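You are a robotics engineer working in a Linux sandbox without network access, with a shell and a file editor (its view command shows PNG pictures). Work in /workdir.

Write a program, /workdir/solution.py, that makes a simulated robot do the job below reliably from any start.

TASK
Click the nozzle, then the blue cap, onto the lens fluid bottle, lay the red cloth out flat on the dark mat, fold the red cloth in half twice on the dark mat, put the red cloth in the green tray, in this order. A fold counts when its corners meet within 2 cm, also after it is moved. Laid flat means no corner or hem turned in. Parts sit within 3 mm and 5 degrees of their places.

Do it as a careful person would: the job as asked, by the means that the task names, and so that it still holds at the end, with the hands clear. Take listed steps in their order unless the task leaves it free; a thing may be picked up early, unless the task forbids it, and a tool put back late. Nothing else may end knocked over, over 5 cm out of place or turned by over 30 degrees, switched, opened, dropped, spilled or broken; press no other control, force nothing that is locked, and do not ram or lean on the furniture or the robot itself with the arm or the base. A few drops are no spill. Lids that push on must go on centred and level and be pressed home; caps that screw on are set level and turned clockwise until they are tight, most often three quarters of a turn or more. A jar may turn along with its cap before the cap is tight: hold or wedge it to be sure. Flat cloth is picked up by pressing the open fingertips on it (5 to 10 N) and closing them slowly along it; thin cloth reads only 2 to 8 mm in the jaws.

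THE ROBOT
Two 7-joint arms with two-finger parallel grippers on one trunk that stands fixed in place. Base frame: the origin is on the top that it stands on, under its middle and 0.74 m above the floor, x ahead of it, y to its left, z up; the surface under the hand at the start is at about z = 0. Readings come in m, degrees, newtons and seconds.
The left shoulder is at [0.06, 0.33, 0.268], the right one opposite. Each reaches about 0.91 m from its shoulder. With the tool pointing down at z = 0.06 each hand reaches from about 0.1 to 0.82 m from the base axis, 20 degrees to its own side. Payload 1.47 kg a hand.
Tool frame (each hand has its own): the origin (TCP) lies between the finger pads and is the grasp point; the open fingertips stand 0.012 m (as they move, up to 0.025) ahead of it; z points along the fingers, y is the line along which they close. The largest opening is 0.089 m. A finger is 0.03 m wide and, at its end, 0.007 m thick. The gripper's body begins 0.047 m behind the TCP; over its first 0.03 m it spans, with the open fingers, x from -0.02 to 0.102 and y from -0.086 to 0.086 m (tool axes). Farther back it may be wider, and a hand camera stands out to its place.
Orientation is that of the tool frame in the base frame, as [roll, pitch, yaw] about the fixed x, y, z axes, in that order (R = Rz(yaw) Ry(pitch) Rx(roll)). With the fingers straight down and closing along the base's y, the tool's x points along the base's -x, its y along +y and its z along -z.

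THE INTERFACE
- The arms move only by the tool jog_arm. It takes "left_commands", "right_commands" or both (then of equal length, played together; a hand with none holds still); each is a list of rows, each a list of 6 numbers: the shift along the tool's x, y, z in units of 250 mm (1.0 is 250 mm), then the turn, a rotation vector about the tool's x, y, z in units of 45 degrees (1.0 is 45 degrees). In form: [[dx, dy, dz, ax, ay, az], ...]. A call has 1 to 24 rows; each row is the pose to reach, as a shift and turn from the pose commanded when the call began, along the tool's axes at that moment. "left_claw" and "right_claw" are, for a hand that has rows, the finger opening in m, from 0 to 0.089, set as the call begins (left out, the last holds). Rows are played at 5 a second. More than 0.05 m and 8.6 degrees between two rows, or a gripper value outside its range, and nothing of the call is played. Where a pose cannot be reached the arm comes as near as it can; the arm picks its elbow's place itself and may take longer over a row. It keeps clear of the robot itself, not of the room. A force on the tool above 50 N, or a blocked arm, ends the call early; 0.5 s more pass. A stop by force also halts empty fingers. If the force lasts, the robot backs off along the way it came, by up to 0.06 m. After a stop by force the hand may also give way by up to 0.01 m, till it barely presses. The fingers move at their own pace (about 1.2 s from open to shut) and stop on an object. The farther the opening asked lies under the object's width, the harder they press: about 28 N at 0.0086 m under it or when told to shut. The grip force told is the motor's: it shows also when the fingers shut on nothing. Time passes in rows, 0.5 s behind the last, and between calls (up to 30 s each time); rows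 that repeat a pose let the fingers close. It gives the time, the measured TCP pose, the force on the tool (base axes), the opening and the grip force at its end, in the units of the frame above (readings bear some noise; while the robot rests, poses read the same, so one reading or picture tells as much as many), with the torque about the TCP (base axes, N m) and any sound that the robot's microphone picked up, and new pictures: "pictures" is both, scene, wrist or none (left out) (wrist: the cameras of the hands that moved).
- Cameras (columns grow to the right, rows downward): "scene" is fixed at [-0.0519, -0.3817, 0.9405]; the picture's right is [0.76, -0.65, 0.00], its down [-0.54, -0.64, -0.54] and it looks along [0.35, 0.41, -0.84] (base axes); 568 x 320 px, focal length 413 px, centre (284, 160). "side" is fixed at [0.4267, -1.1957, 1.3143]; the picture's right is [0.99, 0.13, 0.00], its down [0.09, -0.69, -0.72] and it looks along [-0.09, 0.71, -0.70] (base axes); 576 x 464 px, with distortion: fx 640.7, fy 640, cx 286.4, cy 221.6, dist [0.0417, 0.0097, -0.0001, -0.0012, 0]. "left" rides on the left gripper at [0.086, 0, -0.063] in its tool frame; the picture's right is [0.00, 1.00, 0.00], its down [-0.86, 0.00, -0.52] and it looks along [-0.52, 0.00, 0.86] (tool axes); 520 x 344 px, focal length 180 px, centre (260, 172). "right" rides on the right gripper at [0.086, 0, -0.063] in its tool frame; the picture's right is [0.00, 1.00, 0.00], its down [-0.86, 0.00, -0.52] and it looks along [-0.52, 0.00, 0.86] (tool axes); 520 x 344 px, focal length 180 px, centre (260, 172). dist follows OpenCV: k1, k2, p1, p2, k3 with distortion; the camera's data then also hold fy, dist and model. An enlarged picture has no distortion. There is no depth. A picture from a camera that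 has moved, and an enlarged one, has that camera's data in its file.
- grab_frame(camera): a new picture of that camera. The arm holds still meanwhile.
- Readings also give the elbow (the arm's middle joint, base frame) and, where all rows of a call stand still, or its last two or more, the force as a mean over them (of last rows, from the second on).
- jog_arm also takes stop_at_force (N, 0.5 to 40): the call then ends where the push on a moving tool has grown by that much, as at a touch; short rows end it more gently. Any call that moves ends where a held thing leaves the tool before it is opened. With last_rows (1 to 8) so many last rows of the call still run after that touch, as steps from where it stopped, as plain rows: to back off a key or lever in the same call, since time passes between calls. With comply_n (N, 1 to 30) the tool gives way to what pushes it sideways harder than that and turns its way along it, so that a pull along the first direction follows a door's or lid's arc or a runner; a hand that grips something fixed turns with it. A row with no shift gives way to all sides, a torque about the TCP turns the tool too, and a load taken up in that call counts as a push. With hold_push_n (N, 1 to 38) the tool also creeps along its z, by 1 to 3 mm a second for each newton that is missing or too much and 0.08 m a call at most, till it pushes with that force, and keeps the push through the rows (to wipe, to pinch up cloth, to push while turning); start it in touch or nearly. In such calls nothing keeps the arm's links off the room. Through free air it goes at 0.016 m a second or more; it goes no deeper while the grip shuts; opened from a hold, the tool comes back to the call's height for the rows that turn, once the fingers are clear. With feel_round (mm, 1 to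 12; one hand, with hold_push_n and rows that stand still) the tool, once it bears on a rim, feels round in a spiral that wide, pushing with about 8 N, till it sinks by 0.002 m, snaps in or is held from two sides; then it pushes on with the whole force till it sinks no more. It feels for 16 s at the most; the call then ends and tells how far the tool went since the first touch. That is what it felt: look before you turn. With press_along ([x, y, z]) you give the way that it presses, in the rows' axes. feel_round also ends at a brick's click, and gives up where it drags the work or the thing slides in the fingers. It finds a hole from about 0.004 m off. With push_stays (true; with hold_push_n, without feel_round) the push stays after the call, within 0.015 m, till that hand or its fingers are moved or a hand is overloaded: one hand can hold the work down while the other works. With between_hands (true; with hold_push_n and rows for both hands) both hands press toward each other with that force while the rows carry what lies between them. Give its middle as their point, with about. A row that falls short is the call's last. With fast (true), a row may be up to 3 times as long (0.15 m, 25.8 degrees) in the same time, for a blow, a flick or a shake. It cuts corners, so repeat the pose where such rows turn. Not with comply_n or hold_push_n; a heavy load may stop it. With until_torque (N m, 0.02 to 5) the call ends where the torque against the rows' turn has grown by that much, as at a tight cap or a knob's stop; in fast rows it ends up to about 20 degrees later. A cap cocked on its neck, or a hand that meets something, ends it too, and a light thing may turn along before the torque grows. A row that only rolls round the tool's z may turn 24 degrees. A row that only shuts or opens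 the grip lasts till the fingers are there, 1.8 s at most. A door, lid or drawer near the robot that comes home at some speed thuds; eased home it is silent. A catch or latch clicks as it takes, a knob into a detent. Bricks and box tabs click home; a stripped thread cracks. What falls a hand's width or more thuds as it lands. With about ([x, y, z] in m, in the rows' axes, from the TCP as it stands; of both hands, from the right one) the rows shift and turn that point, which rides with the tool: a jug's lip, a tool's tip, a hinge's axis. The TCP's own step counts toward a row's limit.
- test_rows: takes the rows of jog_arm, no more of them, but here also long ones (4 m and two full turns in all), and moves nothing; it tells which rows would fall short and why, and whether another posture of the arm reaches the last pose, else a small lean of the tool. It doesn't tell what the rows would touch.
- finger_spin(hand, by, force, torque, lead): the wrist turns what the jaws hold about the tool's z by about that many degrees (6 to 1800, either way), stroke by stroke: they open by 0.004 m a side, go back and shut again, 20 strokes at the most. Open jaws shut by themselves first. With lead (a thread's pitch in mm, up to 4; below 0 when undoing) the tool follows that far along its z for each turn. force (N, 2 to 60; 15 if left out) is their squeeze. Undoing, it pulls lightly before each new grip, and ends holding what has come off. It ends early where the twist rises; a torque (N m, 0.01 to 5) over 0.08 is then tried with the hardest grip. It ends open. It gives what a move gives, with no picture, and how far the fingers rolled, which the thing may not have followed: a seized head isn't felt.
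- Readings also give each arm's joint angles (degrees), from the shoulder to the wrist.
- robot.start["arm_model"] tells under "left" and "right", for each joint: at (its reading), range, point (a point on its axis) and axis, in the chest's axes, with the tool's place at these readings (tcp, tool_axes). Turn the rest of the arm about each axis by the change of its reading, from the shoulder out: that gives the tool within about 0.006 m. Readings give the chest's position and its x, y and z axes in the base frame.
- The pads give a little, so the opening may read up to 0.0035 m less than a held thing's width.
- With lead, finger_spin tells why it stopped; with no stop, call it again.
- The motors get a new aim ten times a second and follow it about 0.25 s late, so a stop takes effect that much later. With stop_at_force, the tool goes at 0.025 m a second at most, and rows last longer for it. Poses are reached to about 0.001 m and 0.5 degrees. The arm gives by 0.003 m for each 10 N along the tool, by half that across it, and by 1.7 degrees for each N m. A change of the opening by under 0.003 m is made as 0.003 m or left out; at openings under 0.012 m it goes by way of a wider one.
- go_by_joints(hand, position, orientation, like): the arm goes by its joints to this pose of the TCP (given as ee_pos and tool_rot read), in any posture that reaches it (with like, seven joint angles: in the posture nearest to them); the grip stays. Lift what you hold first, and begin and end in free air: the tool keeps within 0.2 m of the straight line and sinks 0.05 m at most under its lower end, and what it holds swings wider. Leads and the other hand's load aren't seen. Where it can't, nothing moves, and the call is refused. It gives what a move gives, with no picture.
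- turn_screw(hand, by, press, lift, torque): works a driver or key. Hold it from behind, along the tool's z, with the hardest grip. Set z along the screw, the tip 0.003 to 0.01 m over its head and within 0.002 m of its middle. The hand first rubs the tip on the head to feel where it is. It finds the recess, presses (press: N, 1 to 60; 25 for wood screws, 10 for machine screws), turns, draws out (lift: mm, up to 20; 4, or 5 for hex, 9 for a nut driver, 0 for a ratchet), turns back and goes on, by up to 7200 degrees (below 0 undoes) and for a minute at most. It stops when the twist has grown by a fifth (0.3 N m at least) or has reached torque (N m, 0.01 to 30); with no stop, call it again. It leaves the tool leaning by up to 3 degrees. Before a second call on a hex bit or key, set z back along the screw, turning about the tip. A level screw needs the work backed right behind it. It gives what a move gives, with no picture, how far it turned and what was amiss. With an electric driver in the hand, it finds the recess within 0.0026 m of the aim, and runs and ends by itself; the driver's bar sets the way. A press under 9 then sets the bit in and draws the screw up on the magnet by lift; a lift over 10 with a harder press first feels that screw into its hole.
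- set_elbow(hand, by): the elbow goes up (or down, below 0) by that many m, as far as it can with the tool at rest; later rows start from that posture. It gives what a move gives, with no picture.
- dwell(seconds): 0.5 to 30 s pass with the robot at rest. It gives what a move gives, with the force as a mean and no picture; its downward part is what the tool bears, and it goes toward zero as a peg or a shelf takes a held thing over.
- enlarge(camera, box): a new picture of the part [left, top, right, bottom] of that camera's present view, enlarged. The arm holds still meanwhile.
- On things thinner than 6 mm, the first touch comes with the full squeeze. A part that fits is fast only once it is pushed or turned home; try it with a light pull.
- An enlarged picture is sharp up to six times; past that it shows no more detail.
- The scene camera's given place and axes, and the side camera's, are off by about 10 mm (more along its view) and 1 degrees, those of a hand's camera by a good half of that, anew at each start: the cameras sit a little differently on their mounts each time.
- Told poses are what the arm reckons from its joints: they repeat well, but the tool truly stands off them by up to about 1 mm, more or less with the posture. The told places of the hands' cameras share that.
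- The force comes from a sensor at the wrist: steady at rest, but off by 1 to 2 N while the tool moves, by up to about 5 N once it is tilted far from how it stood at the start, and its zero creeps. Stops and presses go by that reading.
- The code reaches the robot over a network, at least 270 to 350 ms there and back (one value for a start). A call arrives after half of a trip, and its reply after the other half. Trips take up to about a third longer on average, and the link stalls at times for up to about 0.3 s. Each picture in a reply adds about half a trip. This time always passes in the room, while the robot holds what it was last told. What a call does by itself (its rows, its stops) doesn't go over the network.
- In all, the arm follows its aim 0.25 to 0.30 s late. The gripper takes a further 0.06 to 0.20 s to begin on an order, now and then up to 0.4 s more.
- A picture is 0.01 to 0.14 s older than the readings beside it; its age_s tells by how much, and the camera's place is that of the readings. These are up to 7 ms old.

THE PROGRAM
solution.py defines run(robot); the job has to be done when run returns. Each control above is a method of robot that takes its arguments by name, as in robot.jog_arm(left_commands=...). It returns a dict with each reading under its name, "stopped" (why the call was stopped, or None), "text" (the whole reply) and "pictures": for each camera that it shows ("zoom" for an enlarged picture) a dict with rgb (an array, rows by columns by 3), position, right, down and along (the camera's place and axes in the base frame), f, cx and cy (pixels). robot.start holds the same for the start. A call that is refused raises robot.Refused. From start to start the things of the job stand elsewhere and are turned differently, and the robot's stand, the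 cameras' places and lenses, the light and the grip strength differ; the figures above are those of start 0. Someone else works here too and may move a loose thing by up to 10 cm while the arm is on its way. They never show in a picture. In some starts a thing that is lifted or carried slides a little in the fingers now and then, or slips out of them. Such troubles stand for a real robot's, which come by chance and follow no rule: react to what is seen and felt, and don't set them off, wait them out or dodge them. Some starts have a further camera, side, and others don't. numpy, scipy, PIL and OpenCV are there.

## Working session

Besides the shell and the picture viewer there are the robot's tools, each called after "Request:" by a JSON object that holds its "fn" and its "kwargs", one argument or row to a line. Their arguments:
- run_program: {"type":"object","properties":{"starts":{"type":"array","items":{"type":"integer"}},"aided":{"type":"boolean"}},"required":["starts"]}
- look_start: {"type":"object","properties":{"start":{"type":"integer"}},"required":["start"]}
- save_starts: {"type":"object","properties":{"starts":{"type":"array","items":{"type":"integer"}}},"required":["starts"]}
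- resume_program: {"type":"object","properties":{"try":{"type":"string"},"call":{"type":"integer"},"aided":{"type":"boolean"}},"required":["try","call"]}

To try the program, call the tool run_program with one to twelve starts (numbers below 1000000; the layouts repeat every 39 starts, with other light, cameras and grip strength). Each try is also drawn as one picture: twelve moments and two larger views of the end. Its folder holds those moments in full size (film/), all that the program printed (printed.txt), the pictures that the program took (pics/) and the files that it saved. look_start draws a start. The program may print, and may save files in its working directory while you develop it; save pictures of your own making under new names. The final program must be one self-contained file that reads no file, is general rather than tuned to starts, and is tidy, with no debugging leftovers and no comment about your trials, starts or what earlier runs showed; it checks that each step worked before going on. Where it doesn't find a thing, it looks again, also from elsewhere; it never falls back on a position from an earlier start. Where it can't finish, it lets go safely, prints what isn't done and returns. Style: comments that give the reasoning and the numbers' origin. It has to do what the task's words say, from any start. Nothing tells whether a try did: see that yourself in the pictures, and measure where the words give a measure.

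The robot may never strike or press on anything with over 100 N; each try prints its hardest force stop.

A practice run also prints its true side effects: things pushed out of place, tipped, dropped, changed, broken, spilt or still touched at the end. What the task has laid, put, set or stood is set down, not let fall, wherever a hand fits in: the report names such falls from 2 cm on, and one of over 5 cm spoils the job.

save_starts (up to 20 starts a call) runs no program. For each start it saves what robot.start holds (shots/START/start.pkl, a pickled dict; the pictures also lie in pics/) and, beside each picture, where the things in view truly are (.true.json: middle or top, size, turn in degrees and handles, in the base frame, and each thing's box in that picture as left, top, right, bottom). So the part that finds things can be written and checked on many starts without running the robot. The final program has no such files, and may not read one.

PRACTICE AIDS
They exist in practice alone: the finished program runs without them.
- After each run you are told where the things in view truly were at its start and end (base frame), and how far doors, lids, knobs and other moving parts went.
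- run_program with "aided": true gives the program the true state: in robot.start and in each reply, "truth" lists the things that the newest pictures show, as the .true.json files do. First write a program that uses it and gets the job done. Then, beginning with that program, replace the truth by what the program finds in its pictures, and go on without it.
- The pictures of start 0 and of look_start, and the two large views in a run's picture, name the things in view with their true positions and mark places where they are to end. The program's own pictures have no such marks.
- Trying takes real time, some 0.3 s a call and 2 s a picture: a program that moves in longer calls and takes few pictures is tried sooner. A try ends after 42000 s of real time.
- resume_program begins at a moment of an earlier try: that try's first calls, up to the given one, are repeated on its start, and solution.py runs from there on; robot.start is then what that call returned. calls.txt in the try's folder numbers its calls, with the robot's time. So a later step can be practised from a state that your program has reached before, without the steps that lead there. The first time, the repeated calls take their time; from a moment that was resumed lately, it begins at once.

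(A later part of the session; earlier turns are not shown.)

```bash
cd /workdir && cat dev/space.py dev/clothsee.py dev/bench.py dev/cloth.py
```

```text
def body(hand, pose):
    """Balls (x, y, z, radius) that cover the arm at this pose, with its elbow up.

    The hand's sizes are those told for the gripper and its camera; upper arm (0.298 m) and forearm
    (0.351 m) come from the arm model.
    """
    R, shoulder = pose.R, SHOULDER[hand]
    own = np.array([[0, 0, 0.005, 0.025], [0, 0.055, -0.055, 0.032], [0, -0.055, -0.055, 0.032],
                    [0.075, 0.025, -0.075, 0.035], [0.075, -0.025, -0.075, 0.035],
                    [0, 0, -0.09, 0.05], [0, 0, -0.14, 0.05], [0, 0, -0.19, 0.05], [0, 0, -0.25, 0.055]])
    flange = pose.p - 0.247 * R[:, 2] - shoulder
    wrist = flange - 0.076 * unit(flange - R[:, 2] * (flange @ R[:, 2]))
    span = np.linalg.norm(wrist)
    along = (0.298 ** 2 - 0.351 ** 2 + span ** 2) / (2 * span)
    up = unit(np.array([0, 0, span ** 2]) - wrist * wrist[2])
    elbow = wrist / span * along + up * np.sqrt(max(0.298 ** 2 - along ** 2, 0))
    links = np.vstack([np.linspace(wrist, elbow, 7), np.linspace(elbow, 0 * elbow, 6)[1:]]) + shoulder
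    return np.vstack([np.c_[pose.p + own[:, :3] @ R.T, own[:, 3]], np.c_[links, np.full(len(links), 0.06)]])


def gap(balls, others):
    between = np.linalg.norm(balls[:, None, :3] - others[None, :, :3], axis=2)
    return float((between - balls[:, None, 3] - others[None, :, 3]).min())


def post(xy, height, radius):
    return np.array([[xy[0], xy[1], z, radius] for z in np.arange(0, height + 0.001, radius)])


class Room:
    """What is known of the table: the mat, the tray and the places of the small things."""

    def __init__(self):
        self.mat = self.tray = None
        self.things = {}

    def margin(self, poses):
        """The least room, in m, that the hands at these poses have; below 0 they can't be there."""
        balls = {hand: body(hand, pose) for hand, pose in poses.items()}
        room = [gap(*balls.values())] if len(balls) == 2 else []
        for hand, pose in poses.items():
            own = balls[hand]
            room += [0.645 - stretch(hand, pose), stretch(hand, pose) - 0.138, arm_radius(hand, pose.xy) - 0.15,
                     (168 - abs(pose.yaw - arm_azimuth(hand, pose.xy))) / 1000,
                     # A wall stands 10 cm behind the mat, and further right a window sill juts out to 6 cm.
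                     self.mat.middle[0] + self.mat.size[0] / 2
                     - (own[:, 0] + own[:, 3] - np.where(own[:, 1] - own[:, 3] < self.mat.middle[1] - 0.1, 0.055, 0.085)).max(),
                     gap(own[:9], np.vstack([post((0, 0), 0.6, 0.035), post(SHOULDER[hand], 0.27, 0.065)]))]
            if "bottle" in self.things:
                room.append(gap(own, post(self.things["bottle"], 0.08, 0.026)) - 0.01)
            if pose.z < 0.055:
                room.append(abs(self.tray.outside(pose.xy)) - 0.025)
        return min(room)

SIDE = 0.29     # the cloth is a square of this side


class Tip:
    """A point where the cloth's outline turns outward sharply."""

    def __init__(self, shape, index):
        line, count = shape.line, len(shape.line)
        self.index = index
        fits = []
        for way in (1, -1):
            arm = line[(index + way * np.arange(3, 15)) % count]
            middle = arm.mean(axis=0)
            axis = np.linalg.svd(arm - middle)[2][0]
            fits.append((middle, axis * np.sign(axis @ (arm[-1] - arm[0]))))
        (p, a), (q, b) = fits
        self.arms = (a, b)
        self.angle = float(np.degrees(np.arccos(np.clip(a @ b, -1, 1))))
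        self.inward = unit(a + b + 0.01 * left_of(a - b))
        self.xy = line[index]
        apex = p + a * np.linalg.lstsq(np.c_[a, -b], q - p, rcond=None)[0][0]
        if dist(apex, self.xy) < 0.005:
            self.xy = apex
        # The odds of a true corner lying flat fall with the sheen and with the angle's distance from
        # a right one (a logistic fit on tips whose kind was known).
        odds = np.exp(-2.7 - min(abs(self.angle - 88), 40) / 19) / (self.sheen(shape) + 0.005)
        self.chance = odds / (1 + odds)

    def sheen(self, shape):
        """How pale the rim is near the tip: a fold shines where it turns down, a hem doesn't."""
        near = (self.index + np.arange(-14, 15)) % len(shape.line)
        inward = np.array([unit(left_of(shape.line[(k + 2) % len(shape.line)] - shape.line[k - 2])) for k in near])
        # Cuts across the outline, from 4 mm outside to 10 mm inside.
        rgb = shape.plan.sample(shape.line[near, None] + np.linspace(-0.004, 0.01, 15)[:, None] * inward[:, None]) + 1
        pale = rgb[..., 1:].mean(axis=-1)
        rim = pale[:, 3:10].max(axis=1) - np.maximum(pale[:, 0], pale[:, -3:].mean(axis=1))
        body = (pale / rgb[..., 0])[:, 7:]
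        return np.maximum(rim, 0).mean() / np.median(rgb[:, -4:, 0]) + np.clip(body - np.percentile(body, 20), 0, 1).mean()


class Shape:
    """The cloth as one picture shows it from above."""

    def __init__(self, plan, mask):
        self.plan, self.mask = plan, mask
        self.area = mask.sum() * plan.step ** 2
        self.middle = plan.place(np.argwhere(mask).mean(axis=0)[::-1])
        raw = ndimage.gaussian_filter1d(plan.place(outline(mask)), 1.2, axis=0, mode="wrap")
        if cv2.contourArea(raw.astype(np.float32), oriented=True) < 0:
            raw = raw[::-1]
        raw = np.vstack([raw, raw[:1]])
        run = np.r_[0, np.cumsum(np.linalg.norm(np.diff(raw, axis=0), axis=1))]
        # The outline runs counterclockwise with a point every 2 mm.
        self.line = np.stack([np.interp(np.arange(0, run[-1], 0.002), run, raw[:, k]) for k in (0, 1)], axis=1)
        ahead, behind = np.roll(self.line, -7, axis=0) - self.line, self.line - np.roll(self.line, 7, axis=0)
        turn = np.degrees(np.arctan2(behind[:, 0] * ahead[:, 1] - behind[:, 1] * ahead[:, 0],
                                     np.sum(behind * ahead, axis=1)))
        peaks = (turn > 35) & (turn == ndimage.maximum_filter1d(turn, 15, mode="wrap"))
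        self.tips = [Tip(self, index) for index in np.flatnonzero(peaks)]
        self.whole = not (cv2.dilate(mask.astype(np.uint8), disc(4)) & ~plan.seen).any()
        self.corners = self.fit_corners()
        self.sides = np.linalg.norm(np.roll(self.corners, -1, axis=0) - self.corners, axis=1)
        self.missing = np.array([-self.depth(corner) for corner in self.corners])

    def fit_corners(self):
        """Counterclockwise corners of the four straight lines that follow the outline best."""
        box = Rectangle.around(self.line).corners()
        corners = box
        for _ in range(2):
            along = np.roll(corners, -1, axis=0) - corners
            length = np.maximum(np.linalg.norm(along, axis=1), 1e-6)
            offset = self.line[:, None] - corners
            share = np.sum(offset * along, axis=2) / length ** 2
            away = np.abs(offset[..., 0] * along[:, 1] - offset[..., 1] * along[:, 0]) / length
            fits = []
            for side in range(4):
                points = self.line[(away.argmin(axis=1) == side) & (np.abs(share[:, side] - 0.5) < 0.4)]
                if len(points) < 10:
                    return box
                fits.append(cv2.fitLine((points * 1000).astype(np.float32), cv2.DIST_HUBER, 1.0, 0.01, 0.01)[:, 0])
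            corners = np.array([(a[2:] + a[:2] * np.linalg.lstsq(np.c_[a[:2], -b[:2]], b[2:] - a[2:], rcond=None)[0][0])
                                for a, b in zip(np.roll(fits, 1, axis=0), fits)], float) / 1000
            if np.abs(corners - box).max() > 0.05:
                return box
        return corners

    def lane(self, side, share):
        """The ends of a line right across the cloth, from the opposite side to a place along this one."""
        a, b, c, d = np.roll(self.corners, -side, axis=0)
        return d + (c - d) * share, a + (b - a) * share

    def span(self, start, end):
        """How far from `start` toward `end` the cloth begins and ends, in a band 4 mm wide."""
        way, offsets = unit(end - start), self.line - start
        runs = (offsets @ way)[np.abs(offsets @ left_of(way)) < 0.002]
        return (runs.min(), runs.max()) if len(runs) else (0.0, 0.0)

    def roughness(self, start, end):
        """How much the cloth's shading varies along a line; ridges and loose hems raise it."""
        light = np.log(self.plan.sample(np.linspace(start, end, 30)[None])[0, :, 0] + 5)
        return float(np.abs(np.diff(ndimage.gaussian_filter1d(light, 1))).sum())

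    def depth(self, xy):
        """How far inside the outline a point lies (below 0: outside)."""
        return cv2.pointPolygonTest((self.line * 1000).astype(np.float32), tuple(np.asarray(xy) * 1000.0), True) / 1000


def find_cloth(picture, around, reach=0.3, step=0.001, z=0.002):
    """The largest red patch near a place, or None."""
    plan = Plan(picture, np.asarray(around) - reach, np.asarray(around) + reach, step, z)
    red = redness(cv2.GaussianBlur(plan.rgb, (0, 0), 0.7)) * plan.seen
    core = next(blobs(cv2.morphologyEx((red > 0.2).astype(np.uint8), cv2.MORPH_OPEN, disc(2))), None)
    if core is None or core.sum() * step ** 2 < 0.004:
        return None
    mask = next(m for m in blobs(red > 0.5 * np.median(red[core])) if (m & core).any())
    return Shape(plan, ndimage.binary_fill_holes(mask))

FINGERTIP = 0.025   # nearly shut, the fingertips stand this far ahead of the TCP
CLEAR = 0.20        # at this height the fingers pass over everything on the table


def by_fingertips(hand, xy, yaw, lean=(0.0, 0.0)):
    """The pose whose fingertips touch the table at xy."""
    pose = within_reach(hand, Pose(xy, FINGERTIP, wrist_yaw(hand, xy, yaw), lean))
    return pose.but(xy=pose.xy - FINGERTIP * pose.R[:2, 2])


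class Bench(Arms):
    """The arms with their cameras, and what they have found out about the table."""

    def __init__(self, robot):
        super().__init__(robot)
        self.room = Room()
        self.mounts = {hand: np.zeros(6) for hand in HANDS}
        # Where a hand waits: high, on its own side, out of the other hand's way and view.
        self.parking = {"left": Pose((0.26, 0.48), 0.28, 10), "right": Pose((0.33, -0.27), 0.30, 0)}

    def go(self, hand, pose):
        """Take an empty hand to a pose high over the table, with its fingers open."""
        if self.aim[hand].z < CLEAR - 0.01 or self.opening(hand) < OPEN - 0.005:
            self.move({hand: self.aim[hand].but(z=max(CLEAR, self.aim[hand].z))}, claw=OPEN)
        try:
            self.swing(hand, pose)
        except self.robot.Refused:
            self.move({hand: within_reach(hand, pose)}, rest=1)

    def park(self, hand):
        if dist(self.aim[hand].p, self.parking[hand].p) > 0.01:
            self.go(hand, self.parking[hand])

    def picture(self, hand):
        return Picture(self.note(self.robot.grab_frame(camera=hand))["pictures"][hand], self.mounts[hand])

    def close_up(self, hand, picture, points, border=8):
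        """An enlarged picture of the part of the present view that holds these points."""
        pixels = picture.project(points)
        low = np.maximum(pixels.min(axis=0) - border, 0)
        high = np.minimum(pixels.max(axis=0) + border, picture.rgb.shape[1::-1])
        box = [int(edge) for edge in (*low, *high)]
        return Picture(self.robot.enlarge(camera=hand, box=box)["pictures"]["zoom"], self.mounts[hand])

    def look(self, hand, xy, height, yaw):
        self.park(OTHER[hand])
        self.go(hand, camera_over(hand, xy, height, yaw))
        return self.picture(hand)

    def touch(self, hand, pose, thickness=0.012):
        """Lower the hand at this place until the fingertips meet what lies there, no thicker than told."""
        # The force reading wavers while the tool moves, so a stop in mid-air is no touch.
        for _ in range(3):
            self.move({hand: pose.but(z=FINGERTIP - 0.02)}, speed=0.025, stop_at_force=3)
            if self.aim[hand].z < FINGERTIP + thickness:
                return True
        return False

    def shift(self, hands, by=(0.0, 0.0), up=0.0, **options):
        return self.move({hand: self.aim[hand].but(xy=self.aim[hand].xy + by, z=self.aim[hand].z + up)
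                          for hand in hands}, **options)

    def rise(self, hands, z=CLEAR, **options):
        return self.move({hand: within_reach(hand, self.aim[hand].but(z=z)) for hand in hands}, **options)

def midpoint(poses):
    return (poses["left"].xy + poses["right"].xy) / 2


def bearing(poses):
    """Azimuth of the line from the right hand to the left."""
    return azimuth(poses["left"].xy - poses["right"].xy)


def width(poses):
    return dist(poses["left"].xy, poses["right"].xy)


def carried(poses, middle, z, turn=0.0, wider=0.0):
    """Two hands moved as one body: turned about their middle, which goes to a new place."""
    spin = np.array([heading(turn), left_of(heading(turn))]).T
    offsets = {hand: spin @ (pose.xy - midpoint(poses)) for hand, pose in poses.items()}
    return {hand: Pose(middle + offsets[hand] + unit(offsets[hand]) * wider / 2, z, pose.yaw + turn, spin @ pose.lean)
            for hand, pose in poses.items()}


def upright(poses):
    return {hand: pose.but(lean=(0, 0)) for hand, pose in poses.items()}


def eased(poses):
    """Two-hand poses, leant as far as the arms need to reach them and to keep clear of each other."""
    poses = {hand: within_reach(hand, pose) for hand, pose in poses.items()}
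    right, left = poses["right"], body("left", poses["left"])
    # The mat lies before the left shoulder, so it is the right wrist that has to keep back.
    for lean in range(0, 25, 3):
        leant = right.but(lean=right.lean + heading(arm_azimuth("right", right.xy) + 25) * lean)
        leant = leant.but(xy=right.xy - FINGERTIP * (leant.R - right.R)[:2, 2])
        if gap(left, body("right", leant)) > 0.008:
            break
    return {"left": poses["left"], "right": leant}


def by_hand(steps):
    """A list of two-hand poses as two lists of poses."""
    steps = [eased(step) for step in steps]
    return {hand: [step[hand] for step in steps] for hand in HANDS}


def strain(poses):
    """A small cost for leaning and for wrists far from the middle of their range, in m of room."""
    return sum(np.linalg.norm(pose.lean) / 5000 + abs(pose.yaw - arm_azimuth(hand, pose.xy)) / 100000
               for hand, pose in poses.items())


class ClothWork:
    """What all work on the cloth needs: seeing it, pinching it and letting it go."""

    def __init__(self, bench):
        self.bench, self.room = bench, bench.room

    def view(self, tag=""):
        """The cloth's shape, from above and enlarged."""
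        bench, mat = self.bench, self.room.mat
        around = self.room.things["cloth"]
        for turn in (20, -25, 70, 0):
            hand = "right" if around[1] < mat.middle[1] - 0.24 else "left"
            yaw = arm_azimuth(hand, around) + (turn if hand == "left" else -turn)
            picture = bench.look(hand, around, 0.42, yaw)
            shape = find_cloth(picture, around, 0.4, 0.002)
            if shape is None:
                around = mat.middle if hand == "right" else mat.middle - (0.1, 0.45)
                continue
            around = self.room.things["cloth"] = shape.middle
            if shape.whole:
                break
        if shape is None:
            raise Failed("the red cloth is nowhere in sight")
        picture = bench.close_up(hand, picture, at_height(shape.line, 0.002))
        shape = find_cloth(picture, shape.middle, 0.26) or shape
        label(self, shape, picture, hand, tag)  #DEV
        return shape

    def hover(self, poses):
        """Bring the hands over their grips, each from its outer side; a hand with none waits aside."""
        bench = self.bench
        for hand in HANDS:
            if hand not in poses or (hand == "right" and dist(bench.aim[hand].xy, poses.get("left", poses[hand]).xy) < 0.3):
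                bench.park(hand)
        for hand in sorted(poses):
            outward = unit(poses[hand].xy - poses.get(OTHER[hand], poses[hand]).xy)
            bench.go(hand, within_reach(hand, poses[hand].but(xy=poses[hand].xy + 0.03 * outward, z=CLEAR)))

    def set_on(self, poses, opening, thickness=0.012):
        """Set the fingertips, opened so far, on the cloth."""
        self.hover(poses)
        self.bench.move({hand: pose.but(z=0.05) for hand, pose in poses.items()}, claw=opening, rest=1)
        for hand, pose in poses.items():
            self.bench.touch(hand, pose, thickness)

    def pinch(self, poses):
        """Pinch up the top layer of cloth under each hand; returns the hands that hold it.

        The tool sinks no further while the jaws move, so the push stays light.
        """
        self.set_on(poses, 0.045)
        self.bench.stay(poses, 2, hold_push_n=6, claw=0.0055)
        return self.shut(poses)

    def gather(self, poses, opening, draw, push=7.0):
        """Pinch up all layers under each hand; returns the hands that hold them.

        Under a firm push the fingers draw all layers in alike, till they stand as nested ridges.
        The rest of the way is shut off the table, where no layer can be pushed out underneath.
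        """
        bench = self.bench
        self.set_on(poses, opening)
        bench.stay(poses, 3, hold_push_n=push)
        for gap_now in np.linspace(opening, opening - draw, 5)[1:]:
            bench.move({hand: pose.but(z=bench.aim[hand].z) for hand, pose in poses.items()},
                       rest=1, hold_push_n=push, claw=gap_now)
        bench.shift(poses, up=V.pick("lift", (0.006, 0.009)), speed=0.05, rest=1)
        return self.shut(poses)

    def shut(self, hands):
        self.bench.stay(hands, claw=0.0)
        self.bench.shift(hands, up=0.02, speed=0.1, rest=1)
        LOG("PINCH", [(h, self.bench.opening(h), self.bench.reading[h + "_grasp_force"]) for h in hands])  #DEV
        return self.holding(hands)

    def holding(self, hands):
        # Pinched cloth reads 1.5 mm or more in the jaws, empty jaws under 1 mm.
        return [hand for hand in hands if self.bench.opening(hand) > 0.001]

    def unpinch(self, hands, way=(0.0, 0.0)):
        """Open under a light push, the rear finger standing still: that draws the ridge out flat again."""
        bench, goals = self.bench, {}
        bench.move({hand: bench.aim[hand].but(z=FINGERTIP + 0.004) for hand in hands}, speed=0.1)
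        bench.stay(hands, 2, hold_push_n=5)
        for hand in hands:
            pose = bench.aim[hand]
            jaws = heading(pose.yaw + 90)
            goals[hand] = pose.but(xy=pose.xy + jaws * np.clip(0.04 * jaws @ way, -0.025, 0.025))
        bench.move(goals, speed=0.03, rest=2, claw=0.055, hold_push_n=5)
        self.withdraw(hands)

    def withdraw(self, hands):
        self.bench.shift(hands, up=0.04, speed=0.1)
        self.bench.rise(hands, claw=OPEN)

    def path_room(self, steps):
        """The least room that the hands, and the cloth that hangs between them, have along a path."""
        room = []
        for step in steps:
            line = np.linspace(step["left"].xy, step["right"].xy, 12)
            near = np.linalg.norm(line - self.room.things["bottle"], axis=1).min()
            room += [self.room.margin(eased(step)), near - 0.05 if step["left"].z < 0.35 else 1]
        return min(room)
```

```bash
cd /workdir && cat dev/flatten.py dev/fold.py
```

```text
def grip_at(shape, tip, toward):
    """Where to pinch a tip, and the azimuth (outward) of the ridge that the jaws will raise."""
    if 72 < tip.angle < 108 and tip.chance > 0.3:
        # A square corner is taken just inside one hem, with the ridge along the line that will be
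        # pulled taut; a tab stays under the outer finger, which later draws the ridge out again.
        along, across = sorted(tip.arms, key=lambda arm: -arm @ toward)
        grip = tip.xy + along * 0.013 + across * 0.031
        if shape.depth(grip) > 0.007:
            return grip, azimuth(-along)
    # Otherwise go in toward the bulk of the cloth nearby: a crease made close to a corner stays as a dog-ear.
    cloth = shape.plan.place(np.argwhere(shape.mask)[::5, ::-1])
    inward = unit(cloth[np.linalg.norm(cloth - tip.xy, axis=1) < 0.06].mean(axis=0) - tip.xy)
    return tip.xy + inward * DEEP, azimuth(-inward)


def pair_worth(shape, a, b):
    """How well two tips promise to open the cloth. Best are the two ends of one hem."""
    length, worth = dist(a.xy, b.xy), 0.0
    for tip, other in ((a, b), (b, a)):
        aside = np.degrees(np.arccos(np.clip(max(arm @ unit(other.xy - tip.xy) for arm in tip.arms), -1, 1)))
        worth += tip.chance * np.interp(aside, (12, 35), (2.0, 1.0))
    # Tips farther apart than a hem is long would fold the cloth to a triangle.
    return worth + np.interp(length, (0.15, 0.27, 0.305, 0.33), (0.0, 1.0, 1.0, -0.5 if shape.area < 0.4 * SIDE ** 2 else -2.5))


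class Flattener(ClothWork):
    """Lays the cloth out flat on the mat."""

    def __init__(self, bench):
        super().__init__(bench)
        self.random = np.random.default_rng(0)
        self.last_held, self.last_area = [], 0.0
        # The flat cloth is to lie as far right as tray and bottle allow, for the right arm's reach.
        mat = self.room.mat
        for y in np.arange(max(mat.middle[1] - 0.06, 0.10), mat.middle[1] + 0.08, 0.01):
            sheet = Rectangle((0.41, y), 0, (SIDE + 0.08, SIDE))
            hem = np.linspace(*sheet.corners()[2:], 9)
            if self.room.tray.outside(hem).min() > 0.04 and sheet.outside(self.room.things["bottle"]) > 0.07:
                break
        self.place = sheet.middle

    def lay_flat(self):
        """Spread the cloth by its best corners until it lies open, then sweep out what is left."""
        swept, pulls = [], 0
        for _ in range(ROUNDS):
            shape = self.view(tag="flat")
            on_mat = self.room.mat.outside(shape.line).max() < 0 < self.room.tray.outside(shape.line).min() - 0.005
            lies_open = shape.area > 0.8 * SIDE ** 2 and shape.sides.min() > 0.22 and shape.missing.max() < 0.03
            if on_mat and lies_open:
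                faults = self.faults(shape)
                LOG("FAULTS", [(round(1000 * f[0]), f[1], f[2]) for f in faults if f[0] > 0.008])  #DEV
                if self.sweep_worst(shape, faults, swept):
                    continue
                # A corner that was once turned in keeps a slight curl, which shortens its lane.
                if max(faults)[0] < 0.012:
                    if pulls < 2 and self.square_up(shape):
                        pulls += 1
                        continue
                    return shape
            # What sweeping leaves is folded under. A large flap falls open when the cloth hangs; a
            # small one has set, and has to come to the top.
            stuck = shape.area < self.last_area + 0.03 * SIDE ** 2
            turn_over = on_mat and lies_open and (stuck or shape.area > 0.97 * SIDE ** 2)
            plan = None
            if self.room.mat.outside(shape.middle) < 0 and shape.area > 0.29 * SIDE ** 2:
                plan = self.plan_spread(shape, stuck, turn_over)
            swept, pulls, self.last_held, self.last_area = [], 0, [], 0.0 if turn_over else shape.area
            if plan:
                self.spread(*plan)
            else:
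                self.fetch(shape)
        raise Failed("the cloth would not lie flat")

    def fetch(self, shape):
        """Lift the cloth by one tip, so that it unfolds by its weight, and draw it out on the mat."""
        options = []
        for tip in shape.tips:
            worth = tip.chance + 0.2 * self.random.random()
            for xy, ridge in (grip_at(shape, tip, arm) for arm in tip.arms):
                for hand in HANDS:
                    for yaw in (ridge, ridge + 180):
                        pose = by_fingertips(hand, xy, yaw)
                        # In the end the cloth trails behind the hand as it lay, with the same face up.
                        last = pose.yaw + wrap(azimuth(-self.DRAW[hand]) - azimuth(tip.inward))
                        twist = abs(last - arm_azimuth(hand, self.place))
                        if self.room.margin({hand: pose}) > 0:
                            cost = np.linalg.norm(pose.lean) / 30 + max(twist - 100, 0) / 200 + arm_radius(hand, xy)
                            options.append((worth - cost - 30 * strain({hand: pose}), hand, pose, last))
        if not options:
            raise Failed("the cloth shows no tip to take it by")
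        _, hand, pose, last = max(options, key=lambda option: option[0])
        mark(self, [pose.xy], "fetch " + hand[0])  #DEV
        if self.pinch({hand: pose}):
            self.draw_out(hand, last)
        else:
            self.withdraw([hand])

    DRAW = {"left": heading(80), "right": heading(-80)}     # each hand draws toward its own side

    def draw_out(self, hand, yaw):
        """Carry the cloth, hanging from one hand, to the other side of the mat and draw it back across."""
        bench, way = self.bench, self.DRAW[hand]
        held = bench.aim[hand].but(lean=(0, 0))
        yaw = np.clip(yaw, *(arm_azimuth(hand, self.place) + np.array([-125, 125])))
        middle = self.room.mat.middle
        ends = [Pose(self.place + way * 0.15 + (-0.05, 0.03 + aside), 0.03, yaw) for aside in np.arange(0, 0.08, 0.01)]
        end = max(ends, key=lambda end: min(self.room.margin({hand: within_reach(hand, end.but(xy=end.xy + way * 0.02))}), 0.008)).xy
        start = end - way * 0.335
        start[1] = np.clip(start[1], middle[1] - 0.13, bench.parking["left"].xy[1] - 0.22)
        # Hanging by a corner the cloth is 0.41 m long; from 0.54 m it clears the bottle.
        high = [held.but(z=0.25), held.but(z=0.54), Pose((held.xy + start) / 2, 0.54, (held.yaw + yaw) / 2),
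                Pose(start, 0.48, yaw)]
        bench.move({hand: [within_reach(hand, pose) for pose in high]}, rest=5)
        low = [Pose(start + way * 0.01, 0.40, yaw)] + [Pose(end + way * run, z, yaw) for run, z in ((-0.025, 0.07), (0.005, 0.045), (0, 0.03))]
        bench.move({hand: [within_reach(hand, pose) for pose in low]}, speed=0.15)
        self.unpinch([hand], way)
        self.room.things["cloth"] = self.place

    def plan_spread(self, shape, stuck, turn_over):
        """The most promising pair of tips that the two hands can take, with the way to carry them."""
        pairs = [(pair_worth(shape, a, b), a, b) for index, a in enumerate(shape.tips)
                 for b in shape.tips[:index] if dist(a.xy, b.xy) > 0.15]
        plans = []
        for worth, a, b in sorted(pairs, key=lambda pair: -pair[0])[:8]:
            ways = [*self.ways_to_hang(shape, a, b, turn_over), *self.ways_to_hang(shape, b, a, turn_over)]
            if ways and worth > 0:
                # The same two tips again would only bring the same result.
                again = sum(min(dist(xy, a.xy), dist(xy, b.xy)) < 0.07 for xy in self.last_held) == 2
                worth += 0.3 * self.random.random() - 2.0 * (again and stuck)
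                plans.append((worth, (a, b), max(ways, key=lambda option: option[0])[1:]))
        if not plans:
            return None
        _, (a, b), plan = max(plans, key=lambda option: option[0])
        LOG("PAIR", a.k, b.k, round(dist(a.xy, b.xy), 2), "worth %.2f" % _, "over", turn_over)  #DEV
        return plan

    def ways_to_hang(self, shape, left, right, turn_over):
        """Workable ways (score, grips, path, direction of the lay) for these tips in these hands."""
        grips = {"left": grip_at(shape, left, unit(right.xy - left.xy)),
                 "right": grip_at(shape, right, unit(left.xy - right.xy))}
        turn = wrap(90 - azimuth(grips["left"][0] - grips["right"][0]))
        if abs(turn) > 115:
            return
        for flips in ((0, 0), (0, 180), (180, 0), (180, 180)):
            poses = {hand: by_fingertips(hand, xy, ridge + flip) for (hand, (xy, ridge)), flip in zip(grips.items(), flips)}
            if max(np.linalg.norm(pose.lean) for pose in poses.values()) > 12 or self.room.margin(poses) < 0.002:
                continue
            # Drawn on the way that it already trails, the cloth keeps the same face up.
            middle = midpoint(poses)
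            way = 1 if ((middle - shape.middle) @ heading(-turn) > -0.02) != turn_over else -1
            hang = np.array([0.225 if way > 0 else self.room.mat.middle[0] + 0.18, self.place[1]])
            path = [carried(upright(poses), middle + (hang - middle) * t, 0.14 + 0.24 * min(1, 2 * t), turn * t)
                    for t in np.linspace(0, 1, 7)]
            # Near the end of its range a wrist stops turning along, and the cloth twists instead.
            twist = 0.0
            for step in path[1:]:
                for hand, limits in (("left", (-150, 140)), ("right", (-105, 190))):
                    twist = max(twist, abs(step[hand].yaw - np.clip(step[hand].yaw, *limits)))
                    step[hand].yaw = np.clip(step[hand].yaw, *limits)
            room = min(self.room.margin(poses), self.path_room(path))
            if room > 0.002:
                room = min(room, 0.015) + min(self.path_room(self.lay_path(path[-1], way, self.place[1])[-1:]), 0) / 2
                yield room - (abs(turn) + 10 * twist) / 30000 - sum(flips) / 90000, poses, path, way

    @staticmethod
    def lay_path(poses, way, y):
        """The cloth hangs 0.245 m long; drawing it 0.04 m farther than that pulls it straight."""
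        return [carried(upright(poses), np.array([midpoint(poses)[0] + way * run, y]), z)
                for run, z in ((0.02, 0.31), (0.245, 0.07), (0.29, 0.045), (0.285, 0.03))]

    def pull_taut(self):
        """Part the hands until the cloth between them pulls with 2 N, then ease off."""
        bench = self.bench
        poses = dict(bench.aim)
        middle, z = midpoint(poses), poses["left"].z
        # Grips on opposite corners are 0.35 m apart; a pull along that line would skew the weave.
        bench.move(carried(poses, middle, z, wider=0.34 - width(poses)), speed=0.025, stop_at_force=2)
        return carried(poses, middle, z, wider=width(bench.aim) - 0.005 - width(poses))

    def spread(self, poses, path, way):
        """Hang the cloth from two tips, pull them apart and draw it down flat across the mat."""
        bench = self.bench
        mark(self, [p.xy for p in poses.values()], "way %d" % way)  #DEV
        if len(self.pinch(poses)) < 2:
            return self.unpinch(HANDS)
        bench.move(by_hand(path))
        taut = self.pull_taut()
        held = self.holding(HANDS)
        LOG("TAUT %.3f" % width(taut), held)  #DEV
        if len(held) < 2:
            for hand in HANDS:
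                if hand not in held:
                    bench.park(hand)
            for hand in held:
                self.draw_out(hand, bench.aim[hand].yaw)
            return
        bench.move(taut, rest=5)
        lays = [self.lay_path(taut, way, self.place[1] + aside) for aside in np.arange(0, 0.09, 0.01)]
        lay = max(lays, key=lambda lay: min(self.path_room(lay[1:]), 0.008))
        bench.move(by_hand(lay), speed=0.15)
        self.last_held = [bench.aim[hand].xy for hand in HANDS]
        self.unpinch(HANDS, (way, 0))
        self.room.things["cloth"] = midpoint(lay[-1]) - (way * 0.11, 0)

    def faults(self, shape):
        """(shortfall, side, share) for the lanes along both hems and the middle, toward each side."""
        return [(SIDE - np.ptp(shape.span(*shape.lane(side, share))), side, share)
                for side in range(4) for share in (0.02, 0.5, 0.98)]

    def sweep_worst(self, shape, faults, swept):
        """Sweep along the lane that falls shortest, unless that has proved of no use. True if it swept."""
        options = []
        for shortfall, side, share in faults:
            start, end = shape.lane(side, share)
            # The fault lies at the end where the outline falls back, or else where the shading is uneven.
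            cut = dist(start, end) - shape.span(start, end)[1]
            start, end = shape.lane(side, np.clip(share, 0.06, 0.94))
            way = unit(end - start)
            rough = shape.roughness(end - way * 0.08, end - way * 0.006)
            in_vain = [was for xy, along, was in swept if was < shortfall + 0.004
                       and (dist(xy, end) < 0.06 and along @ way > 0.7)]
            if shortfall > 0.007 and not in_vain and sum(was < shortfall + 0.004 for _, _, was in swept[-3:]) < 3:
                options.append((shortfall + 2 * cut + rough / 50, shortfall, start, end))
        for _, shortfall, start, end in sorted(options, key=lambda option: -option[0]):
            way = unit(end - start)
            # The finger starts behind the free edge of anything that is folded back, and runs out past the hem.
            if len(swept) < 6 and self.sweep(start + way * 0.045, end - way * (shortfall + 0.035), start + way * (SIDE + 0.012)):
                swept.append((end, way, shortfall))
                return True
        return False

    def sweep(self, pin, start, end):
        """Hold the cloth down with one hand and slide the other's fingertips over it. False if they can't."""
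        bench, way, options = self.bench, unit(end - start), []
        for hand in HANDS:
            for lean, side, turn in np.ndindex(3, 2, 4):
                poses = {hand: by_fingertips(hand, start, azimuth(way) + 90 + 180 * side, way * 12 * lean),
                         OTHER[hand]: by_fingertips(OTHER[hand], pin, azimuth(way) + 90 * turn)}
                last = within_reach(hand, poses[hand].but(xy=poses[hand].xy + end - start))
                room = min(self.room.margin(poses), self.room.margin({**poses, hand: last}))
                options.append((min(room, 0.015) - strain(poses), room, hand, poses, last))
        _, room, hand, poses, last = max(options, key=lambda option: option[0])
        LOG("SWEEP room %.3f" % room, hand, start, end)  #DEV
        if room < 0:
            return False
        mark(self, [start, end], "sweep")  #DEV
        self.set_on(poses, 0.012)
        bench.stay([OTHER[hand]], 3, hold_push_n=8)
        bench.stay([hand], 2, hold_push_n=3)
        bench.move({hand: last.but(z=bench.aim[hand].z)}, speed=0.04, rest=1, hold_push_n=3)
        self.withdraw(HANDS)
        return True

    def square_up(self, shape):
        """Pull the shorter diagonal out: a woven cloth keeps a skew, which would part the folded corners."""
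        diagonals = np.linalg.norm(shape.corners[:2] - shape.corners[2:], axis=1)
        LOG("SKEW", diagonals)  #DEV
        if np.ptp(diagonals) < 0.006:
            return False
        ends = shape.corners[int(np.argmin(diagonals))::2]
        for a, b in (ends, ends[::-1]):
            way = unit(b - a)
            if self.sweep(a + way * 0.04, b - way * 0.04, b + way * (np.ptp(diagonals) / 2 + V.pick("over", (0.003, 0.008)) - 0.04)):
                return True
        return False


class Folder(ClothWork):
    """Folds the flat cloth twice and takes it to the tray.

    Each fold pinches the middle line at both ends and lifts it: the halves then hang face to face,
    corner on corner, and are drawn down onto the mat together.
    """

    def fold_path(self, poses, ridge, end, low=0.034):
        """Two-hand poses that lift a pinched ridge, turn it to an azimuth and lay it down at `end`."""
        way, turn, middle = heading(ridge - 90), wrap(ridge - bearing(poses)), midpoint(poses)
        hang = [carried(poses, middle + (end - way * 0.235 - middle) * t, 0.20, turn * t) for t in np.linspace(0, 1, 4)]
        # Pairs of the distance before the ridge's last place and the height of the TCP.
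        lay = ((0.235, 0.19), (0.225, 0.16), (0.16, 0.14), (0.03, low + 0.016), (0.015, low))
        return hang, [carried(poses, end - way * before, z, turn) for before, z in lay]

    def lay_fold(self, poses, ridge, end, low):
        bench, way = self.bench, heading(ridge - 90)
        hang, lay = self.fold_path(poses, ridge, end, low)
        bench.move(by_hand(hang + lay[:1]), speed=0.1, turn=25, rest=3)
        offsets(self, "hung", way)  #DEV
        for n in range(LAYS):
            if n:
                bench.move(by_hand([carried(lay[-1], end - way * 0.10, 0.12), carried(lay[-1], end - way * 0.16, 0.19), lay[0]]), speed=0.15, rest=2)
            bench.move(by_hand(lay[1:]), speed=0.12, rest=1)
            offsets(self, "laid%d" % n, way)  #DEV
        # Going on a little with the jaws ajar, the rear finger brushes the ridge down.
        bench.stay(HANDS, 2, claw=0.022)
        bench.move(by_hand([carried(lay[-1], end + way * 0.015, low + 0.004), carried(lay[-1], end + way * 0.02, CLEAR)]), speed=0.08)
        offsets(self, "released", way)  #DEV
        self.room.things["cloth"] = end - way * SIDE / 4
        return way

    def strip_places(self):
        """Ridge azimuths and places for the first fold that keep the strip on the mat and free, best first."""
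        mat, places = self.room.mat, []
        # The strip is left aslant, so that for the second fold the hands stand side by side.
        for ridge in (105, 115, 125, 133):
            for middle in mat.middle + np.mgrid[-0.04:0.09:0.02, -0.09:0.08:0.02].reshape(2, -1).T:
                strip = Rectangle(middle, ridge, (SIDE, SIDE / 2))
                rim = np.linspace(strip.corners(), np.roll(strip.corners(), 1, axis=0), 6)
                if mat.outside(rim).max() < -0.015 and self.room.tray.outside(rim).min() > 0.025 \
                        and strip.outside(self.room.things["bottle"]) > 0.06:
                    places.append((dist(middle, (0.41, 0.14)) + abs(ridge - 125) / 300, ridge, middle))
        return [(ridge, middle + heading(ridge - 90) * SIDE / 4) for _, ridge, middle in sorted(places, key=lambda p: p[0])]

    def plan_strip(self, shape, bias):
        """Grips, ridge azimuth and place for the first fold, or None."""
        grips = []
        for side in range(4):
            start, end = shape.lane(side, 0.5)
            across = unit(end - start)
            first, last = shape.span(start, end)
            ends = [start + across * run + left_of(across) * bias for run in (last - 0.015, first + 0.015)]
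            for flips in ((0, 180), (180, 180), (0, 0), (180, 0)):
                poses = {hand: by_fingertips(hand, xy, azimuth(across) + flip) for hand, xy, flip in zip(HANDS, ends, flips)}
                if abs(wrap(azimuth(across) - 115)) < 70 and self.room.margin(poses) > 0.002:
                    grips.append(poses)
        for ridge, end in self.strip_places():
            for poses in sorted(grips, key=lambda poses: abs(wrap(bearing(poses) - ridge))):
                hang, lay = self.fold_path(poses, ridge, end)
                if self.path_room([lay[-1], lay[0], lay[2], hang[0]]) > 0.004:
                    return poses, ridge, end
        return None

    def fold_once(self, shape):
        """Fold the flat cloth to a strip; returns the direction of its closed edge, or None."""
        plan = self.plan_strip(shape, V.pick("bias1", (0.0, 0.004)))
        if plan is None:
            return None
        poses, ridge, end = plan
        LOG("FOLD1", ridge, end, round(bearing(poses))); sort_corners(self, shape, poses)  #DEV
        mark(self, [p.xy for p in poses.values()], "fold1")  #DEV
        if len(self.gather(poses, *V.pick("grip1", ((0.05, 0.03), (0.064, 0.035))))) < 2:
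            self.unpinch(HANDS)
            return None
        self.bench.move(carried(poses, midpoint(poses), 0.10), speed=0.1, rest=1)
        return self.lay_fold(carried(poses, midpoint(poses), 0.10, wider=0.003), ridge, end, 0.034)

    def plan_packet(self, poses):
        """Ridge azimuth and place for the second fold, so that the packet faces a free way to the tray."""
        mat, tray, options = self.room.mat, self.room.tray, []
        for ridge in range(-10, 50, 5):
            way = heading(ridge - 90)
            for middle in mat.middle + np.mgrid[-0.10:0.14:0.03, -0.15:0.12:0.03].reshape(2, -1).T:
                packet = Rectangle(middle, ridge, (SIDE / 2, SIDE / 2))
                end, course = middle + way * SIDE / 4, azimuth(tray.middle - middle)
                route = np.linspace(middle - way * 0.12, tray.middle, 12)
                if mat.outside(packet.corners()).max() > -0.015 or tray.outside(end) < 0.09 or mat.outside(route[0]) > 0:
                    continue
                near = np.linalg.norm(route - self.room.things["bottle"], axis=1).min()
                cost = abs(wrap(course - azimuth(way))) + 0.5 * abs(wrap(course - tray.yaw, 90)) \
                    + 40 * dist(middle, tray.middle) + 2000 * max(0, 0.14 - near) + 1.3 * max(0, 25 - ridge)
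                options.append((cost, ridge, end))
        for cost, ridge, end in sorted(options, key=lambda option: option[0]):
            hang, lay = self.fold_path(poses, ridge, end)
            if self.path_room(lay[::2] + hang) > 0.002:
                LOG("PACKET cost %.0f" % cost, ridge, end, "turn %.0f" % wrap(azimuth(tray.middle - end) - ridge + 90))  #DEV
                return ridge, end
        return None

    def fold_again(self, shape, closed):
        """Fold the strip to a packet; returns the direction of the new closed edge, or None."""
        start, end = max((shape.lane(side, 0.5) for side in range(4)), key=lambda lane: unit(lane[1] - lane[0]) @ closed)
        across = unit(end - start)
        first, last = shape.span(start, end)
        start = start + left_of(across) * V.pick("bias2", (0.0, 0.004))
        inside, options = V.pick("inside", (0.016, 0.022)), []
        for lean, flip in np.ndindex(6, 2):
            # The hands stand only 0.11 m apart, so they lean away from each other.
            poses = {"left": by_fingertips("left", start + across * (last - 0.015), azimuth(across), -across * (4 + 4 * lean)),
                     "right": by_fingertips("right", start + across * (first + inside), azimuth(across) + 180 * flip, across * (1 + lean))}
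            room = self.room.margin(poses)
            options.append((min(room, 0.008) - lean / 1000 + flip / 2000, room, poses))
        _, room, poses = max(options, key=lambda option: option[0])
        plan = self.plan_packet(poses)
        LOG("FOLD2", "room %.3f" % room, "lean", [p.lean.round() for p in poses.values()], "ridge %.0f" % azimuth(across), "width %.3f" % (last - first)); sort_corners(self, shape, poses)  #DEV
        if room < -0.003 or plan is None:
            return None
        mark(self, [p.xy for p in poses.values()], "fold2")  #DEV
        if len(self.gather(poses, V.pick("op2", (0.06, 0.069)), V.pick("draw2", (0.028, 0.038)))) < 2:
            self.unpinch(HANDS)
            return None
        self.bench.move(carried(poses, midpoint(poses), 0.085), speed=0.08, rest=1)
        offsets(self, "tent", -left_of(across)); keep(self, "right", "tent")  #DEV
        return self.lay_fold(poses, *plan, 0.04)

    def tray_path(self, grip, front, length):
        """Poses that draw a packet, held at its front and so long behind the grip, low over the tray's rim."""
        tray, way = self.room.tray, unit(self.room.tray.middle - grip.xy)
        turn, path = wrap(azimuth(way) - azimuth(front)), []
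        for xy in np.linspace(grip.xy, tray.middle + way * (length / 2 - 0.008), 16)[1:]:
            # Lower than 0.08 m the packet snags on the rim and takes the light tray along.
            run, coming = dist(xy, grip.xy), (xy - tray.middle) @ way < 0
            z = min(0.05 + run * 0.6, np.interp(tray.outside(xy), (-0.1, -0.04), (0.05, 0.10)) if coming else 0.05)
            path.append(within_reach("right", Pose(xy, z, grip.yaw + turn * (1 - np.exp(-run / 0.1)))))
        return path[:-1] + [path[-1].but(z=0.042)], way

    def to_tray(self, shape, front):
        """Take the packet by the middle of its closed edge and draw it into the tray."""
        bench, hand = self.bench, "right"
        back, edge = max((shape.lane(side, 0.5) for side in range(4)), key=lambda lane: unit(lane[1] - lane[0]) @ front)
        front = unit(edge - back)
        first, last = shape.span(back, edge)
        # One finger stands on the mat, so that all four layers are caught.
        opening, options = 0.045, []
        for turn in (90, -90):
            pose = by_fingertips(hand, back + front * (last - 0.0165), azimuth(front) + turn, -front * 6)
            shut = pose.but(xy=pose.xy - front * (opening - 0.0055) / 2)
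            path, way = self.tray_path(shut, front, (shut.xy - back) @ front - first)
            options.append((min(self.room.margin({hand: step}) for step in [pose] + path), pose, shut, path, way))
        room, pose, shut, path, way = max(options, key=lambda option: option[0])
        mark(self, [pose.xy], "tray"); LOG("TRAY room %.3f" % room)  #DEV
        self.set_on({hand: pose}, opening, 0.018)
        bench.stay([hand], 3, hold_push_n=7)
        # The inner finger stays where it is, so the layers don't slide on each other.
        for share in (0.25, 0.5, 0.75, 1.0):
            bench.move({hand: pose.toward(shut, share).but(z=bench.aim[hand].z)},
                       rest=1, hold_push_n=7, claw=opening - share * (opening - 0.0055))
        if not self.shut([hand]):
            self.unpinch([hand])
            return False
        offsets(self, "edge", front)  #DEV
        bench.move({hand: path}, speed=0.06, rest=1)
        offsets(self, "in", way)  #DEV
        bench.stay([hand], 2, claw=0.022)
        clear = path[-1].but(xy=path[-1].xy + way * 0.015, z=0.05)
        bench.move({hand: [clear, within_reach(hand, clear.but(z=CLEAR))]}, speed=0.1)
        offsets(self, "left", way)  #DEV
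        self.room.things["cloth"] = self.room.tray.middle
        return True
```

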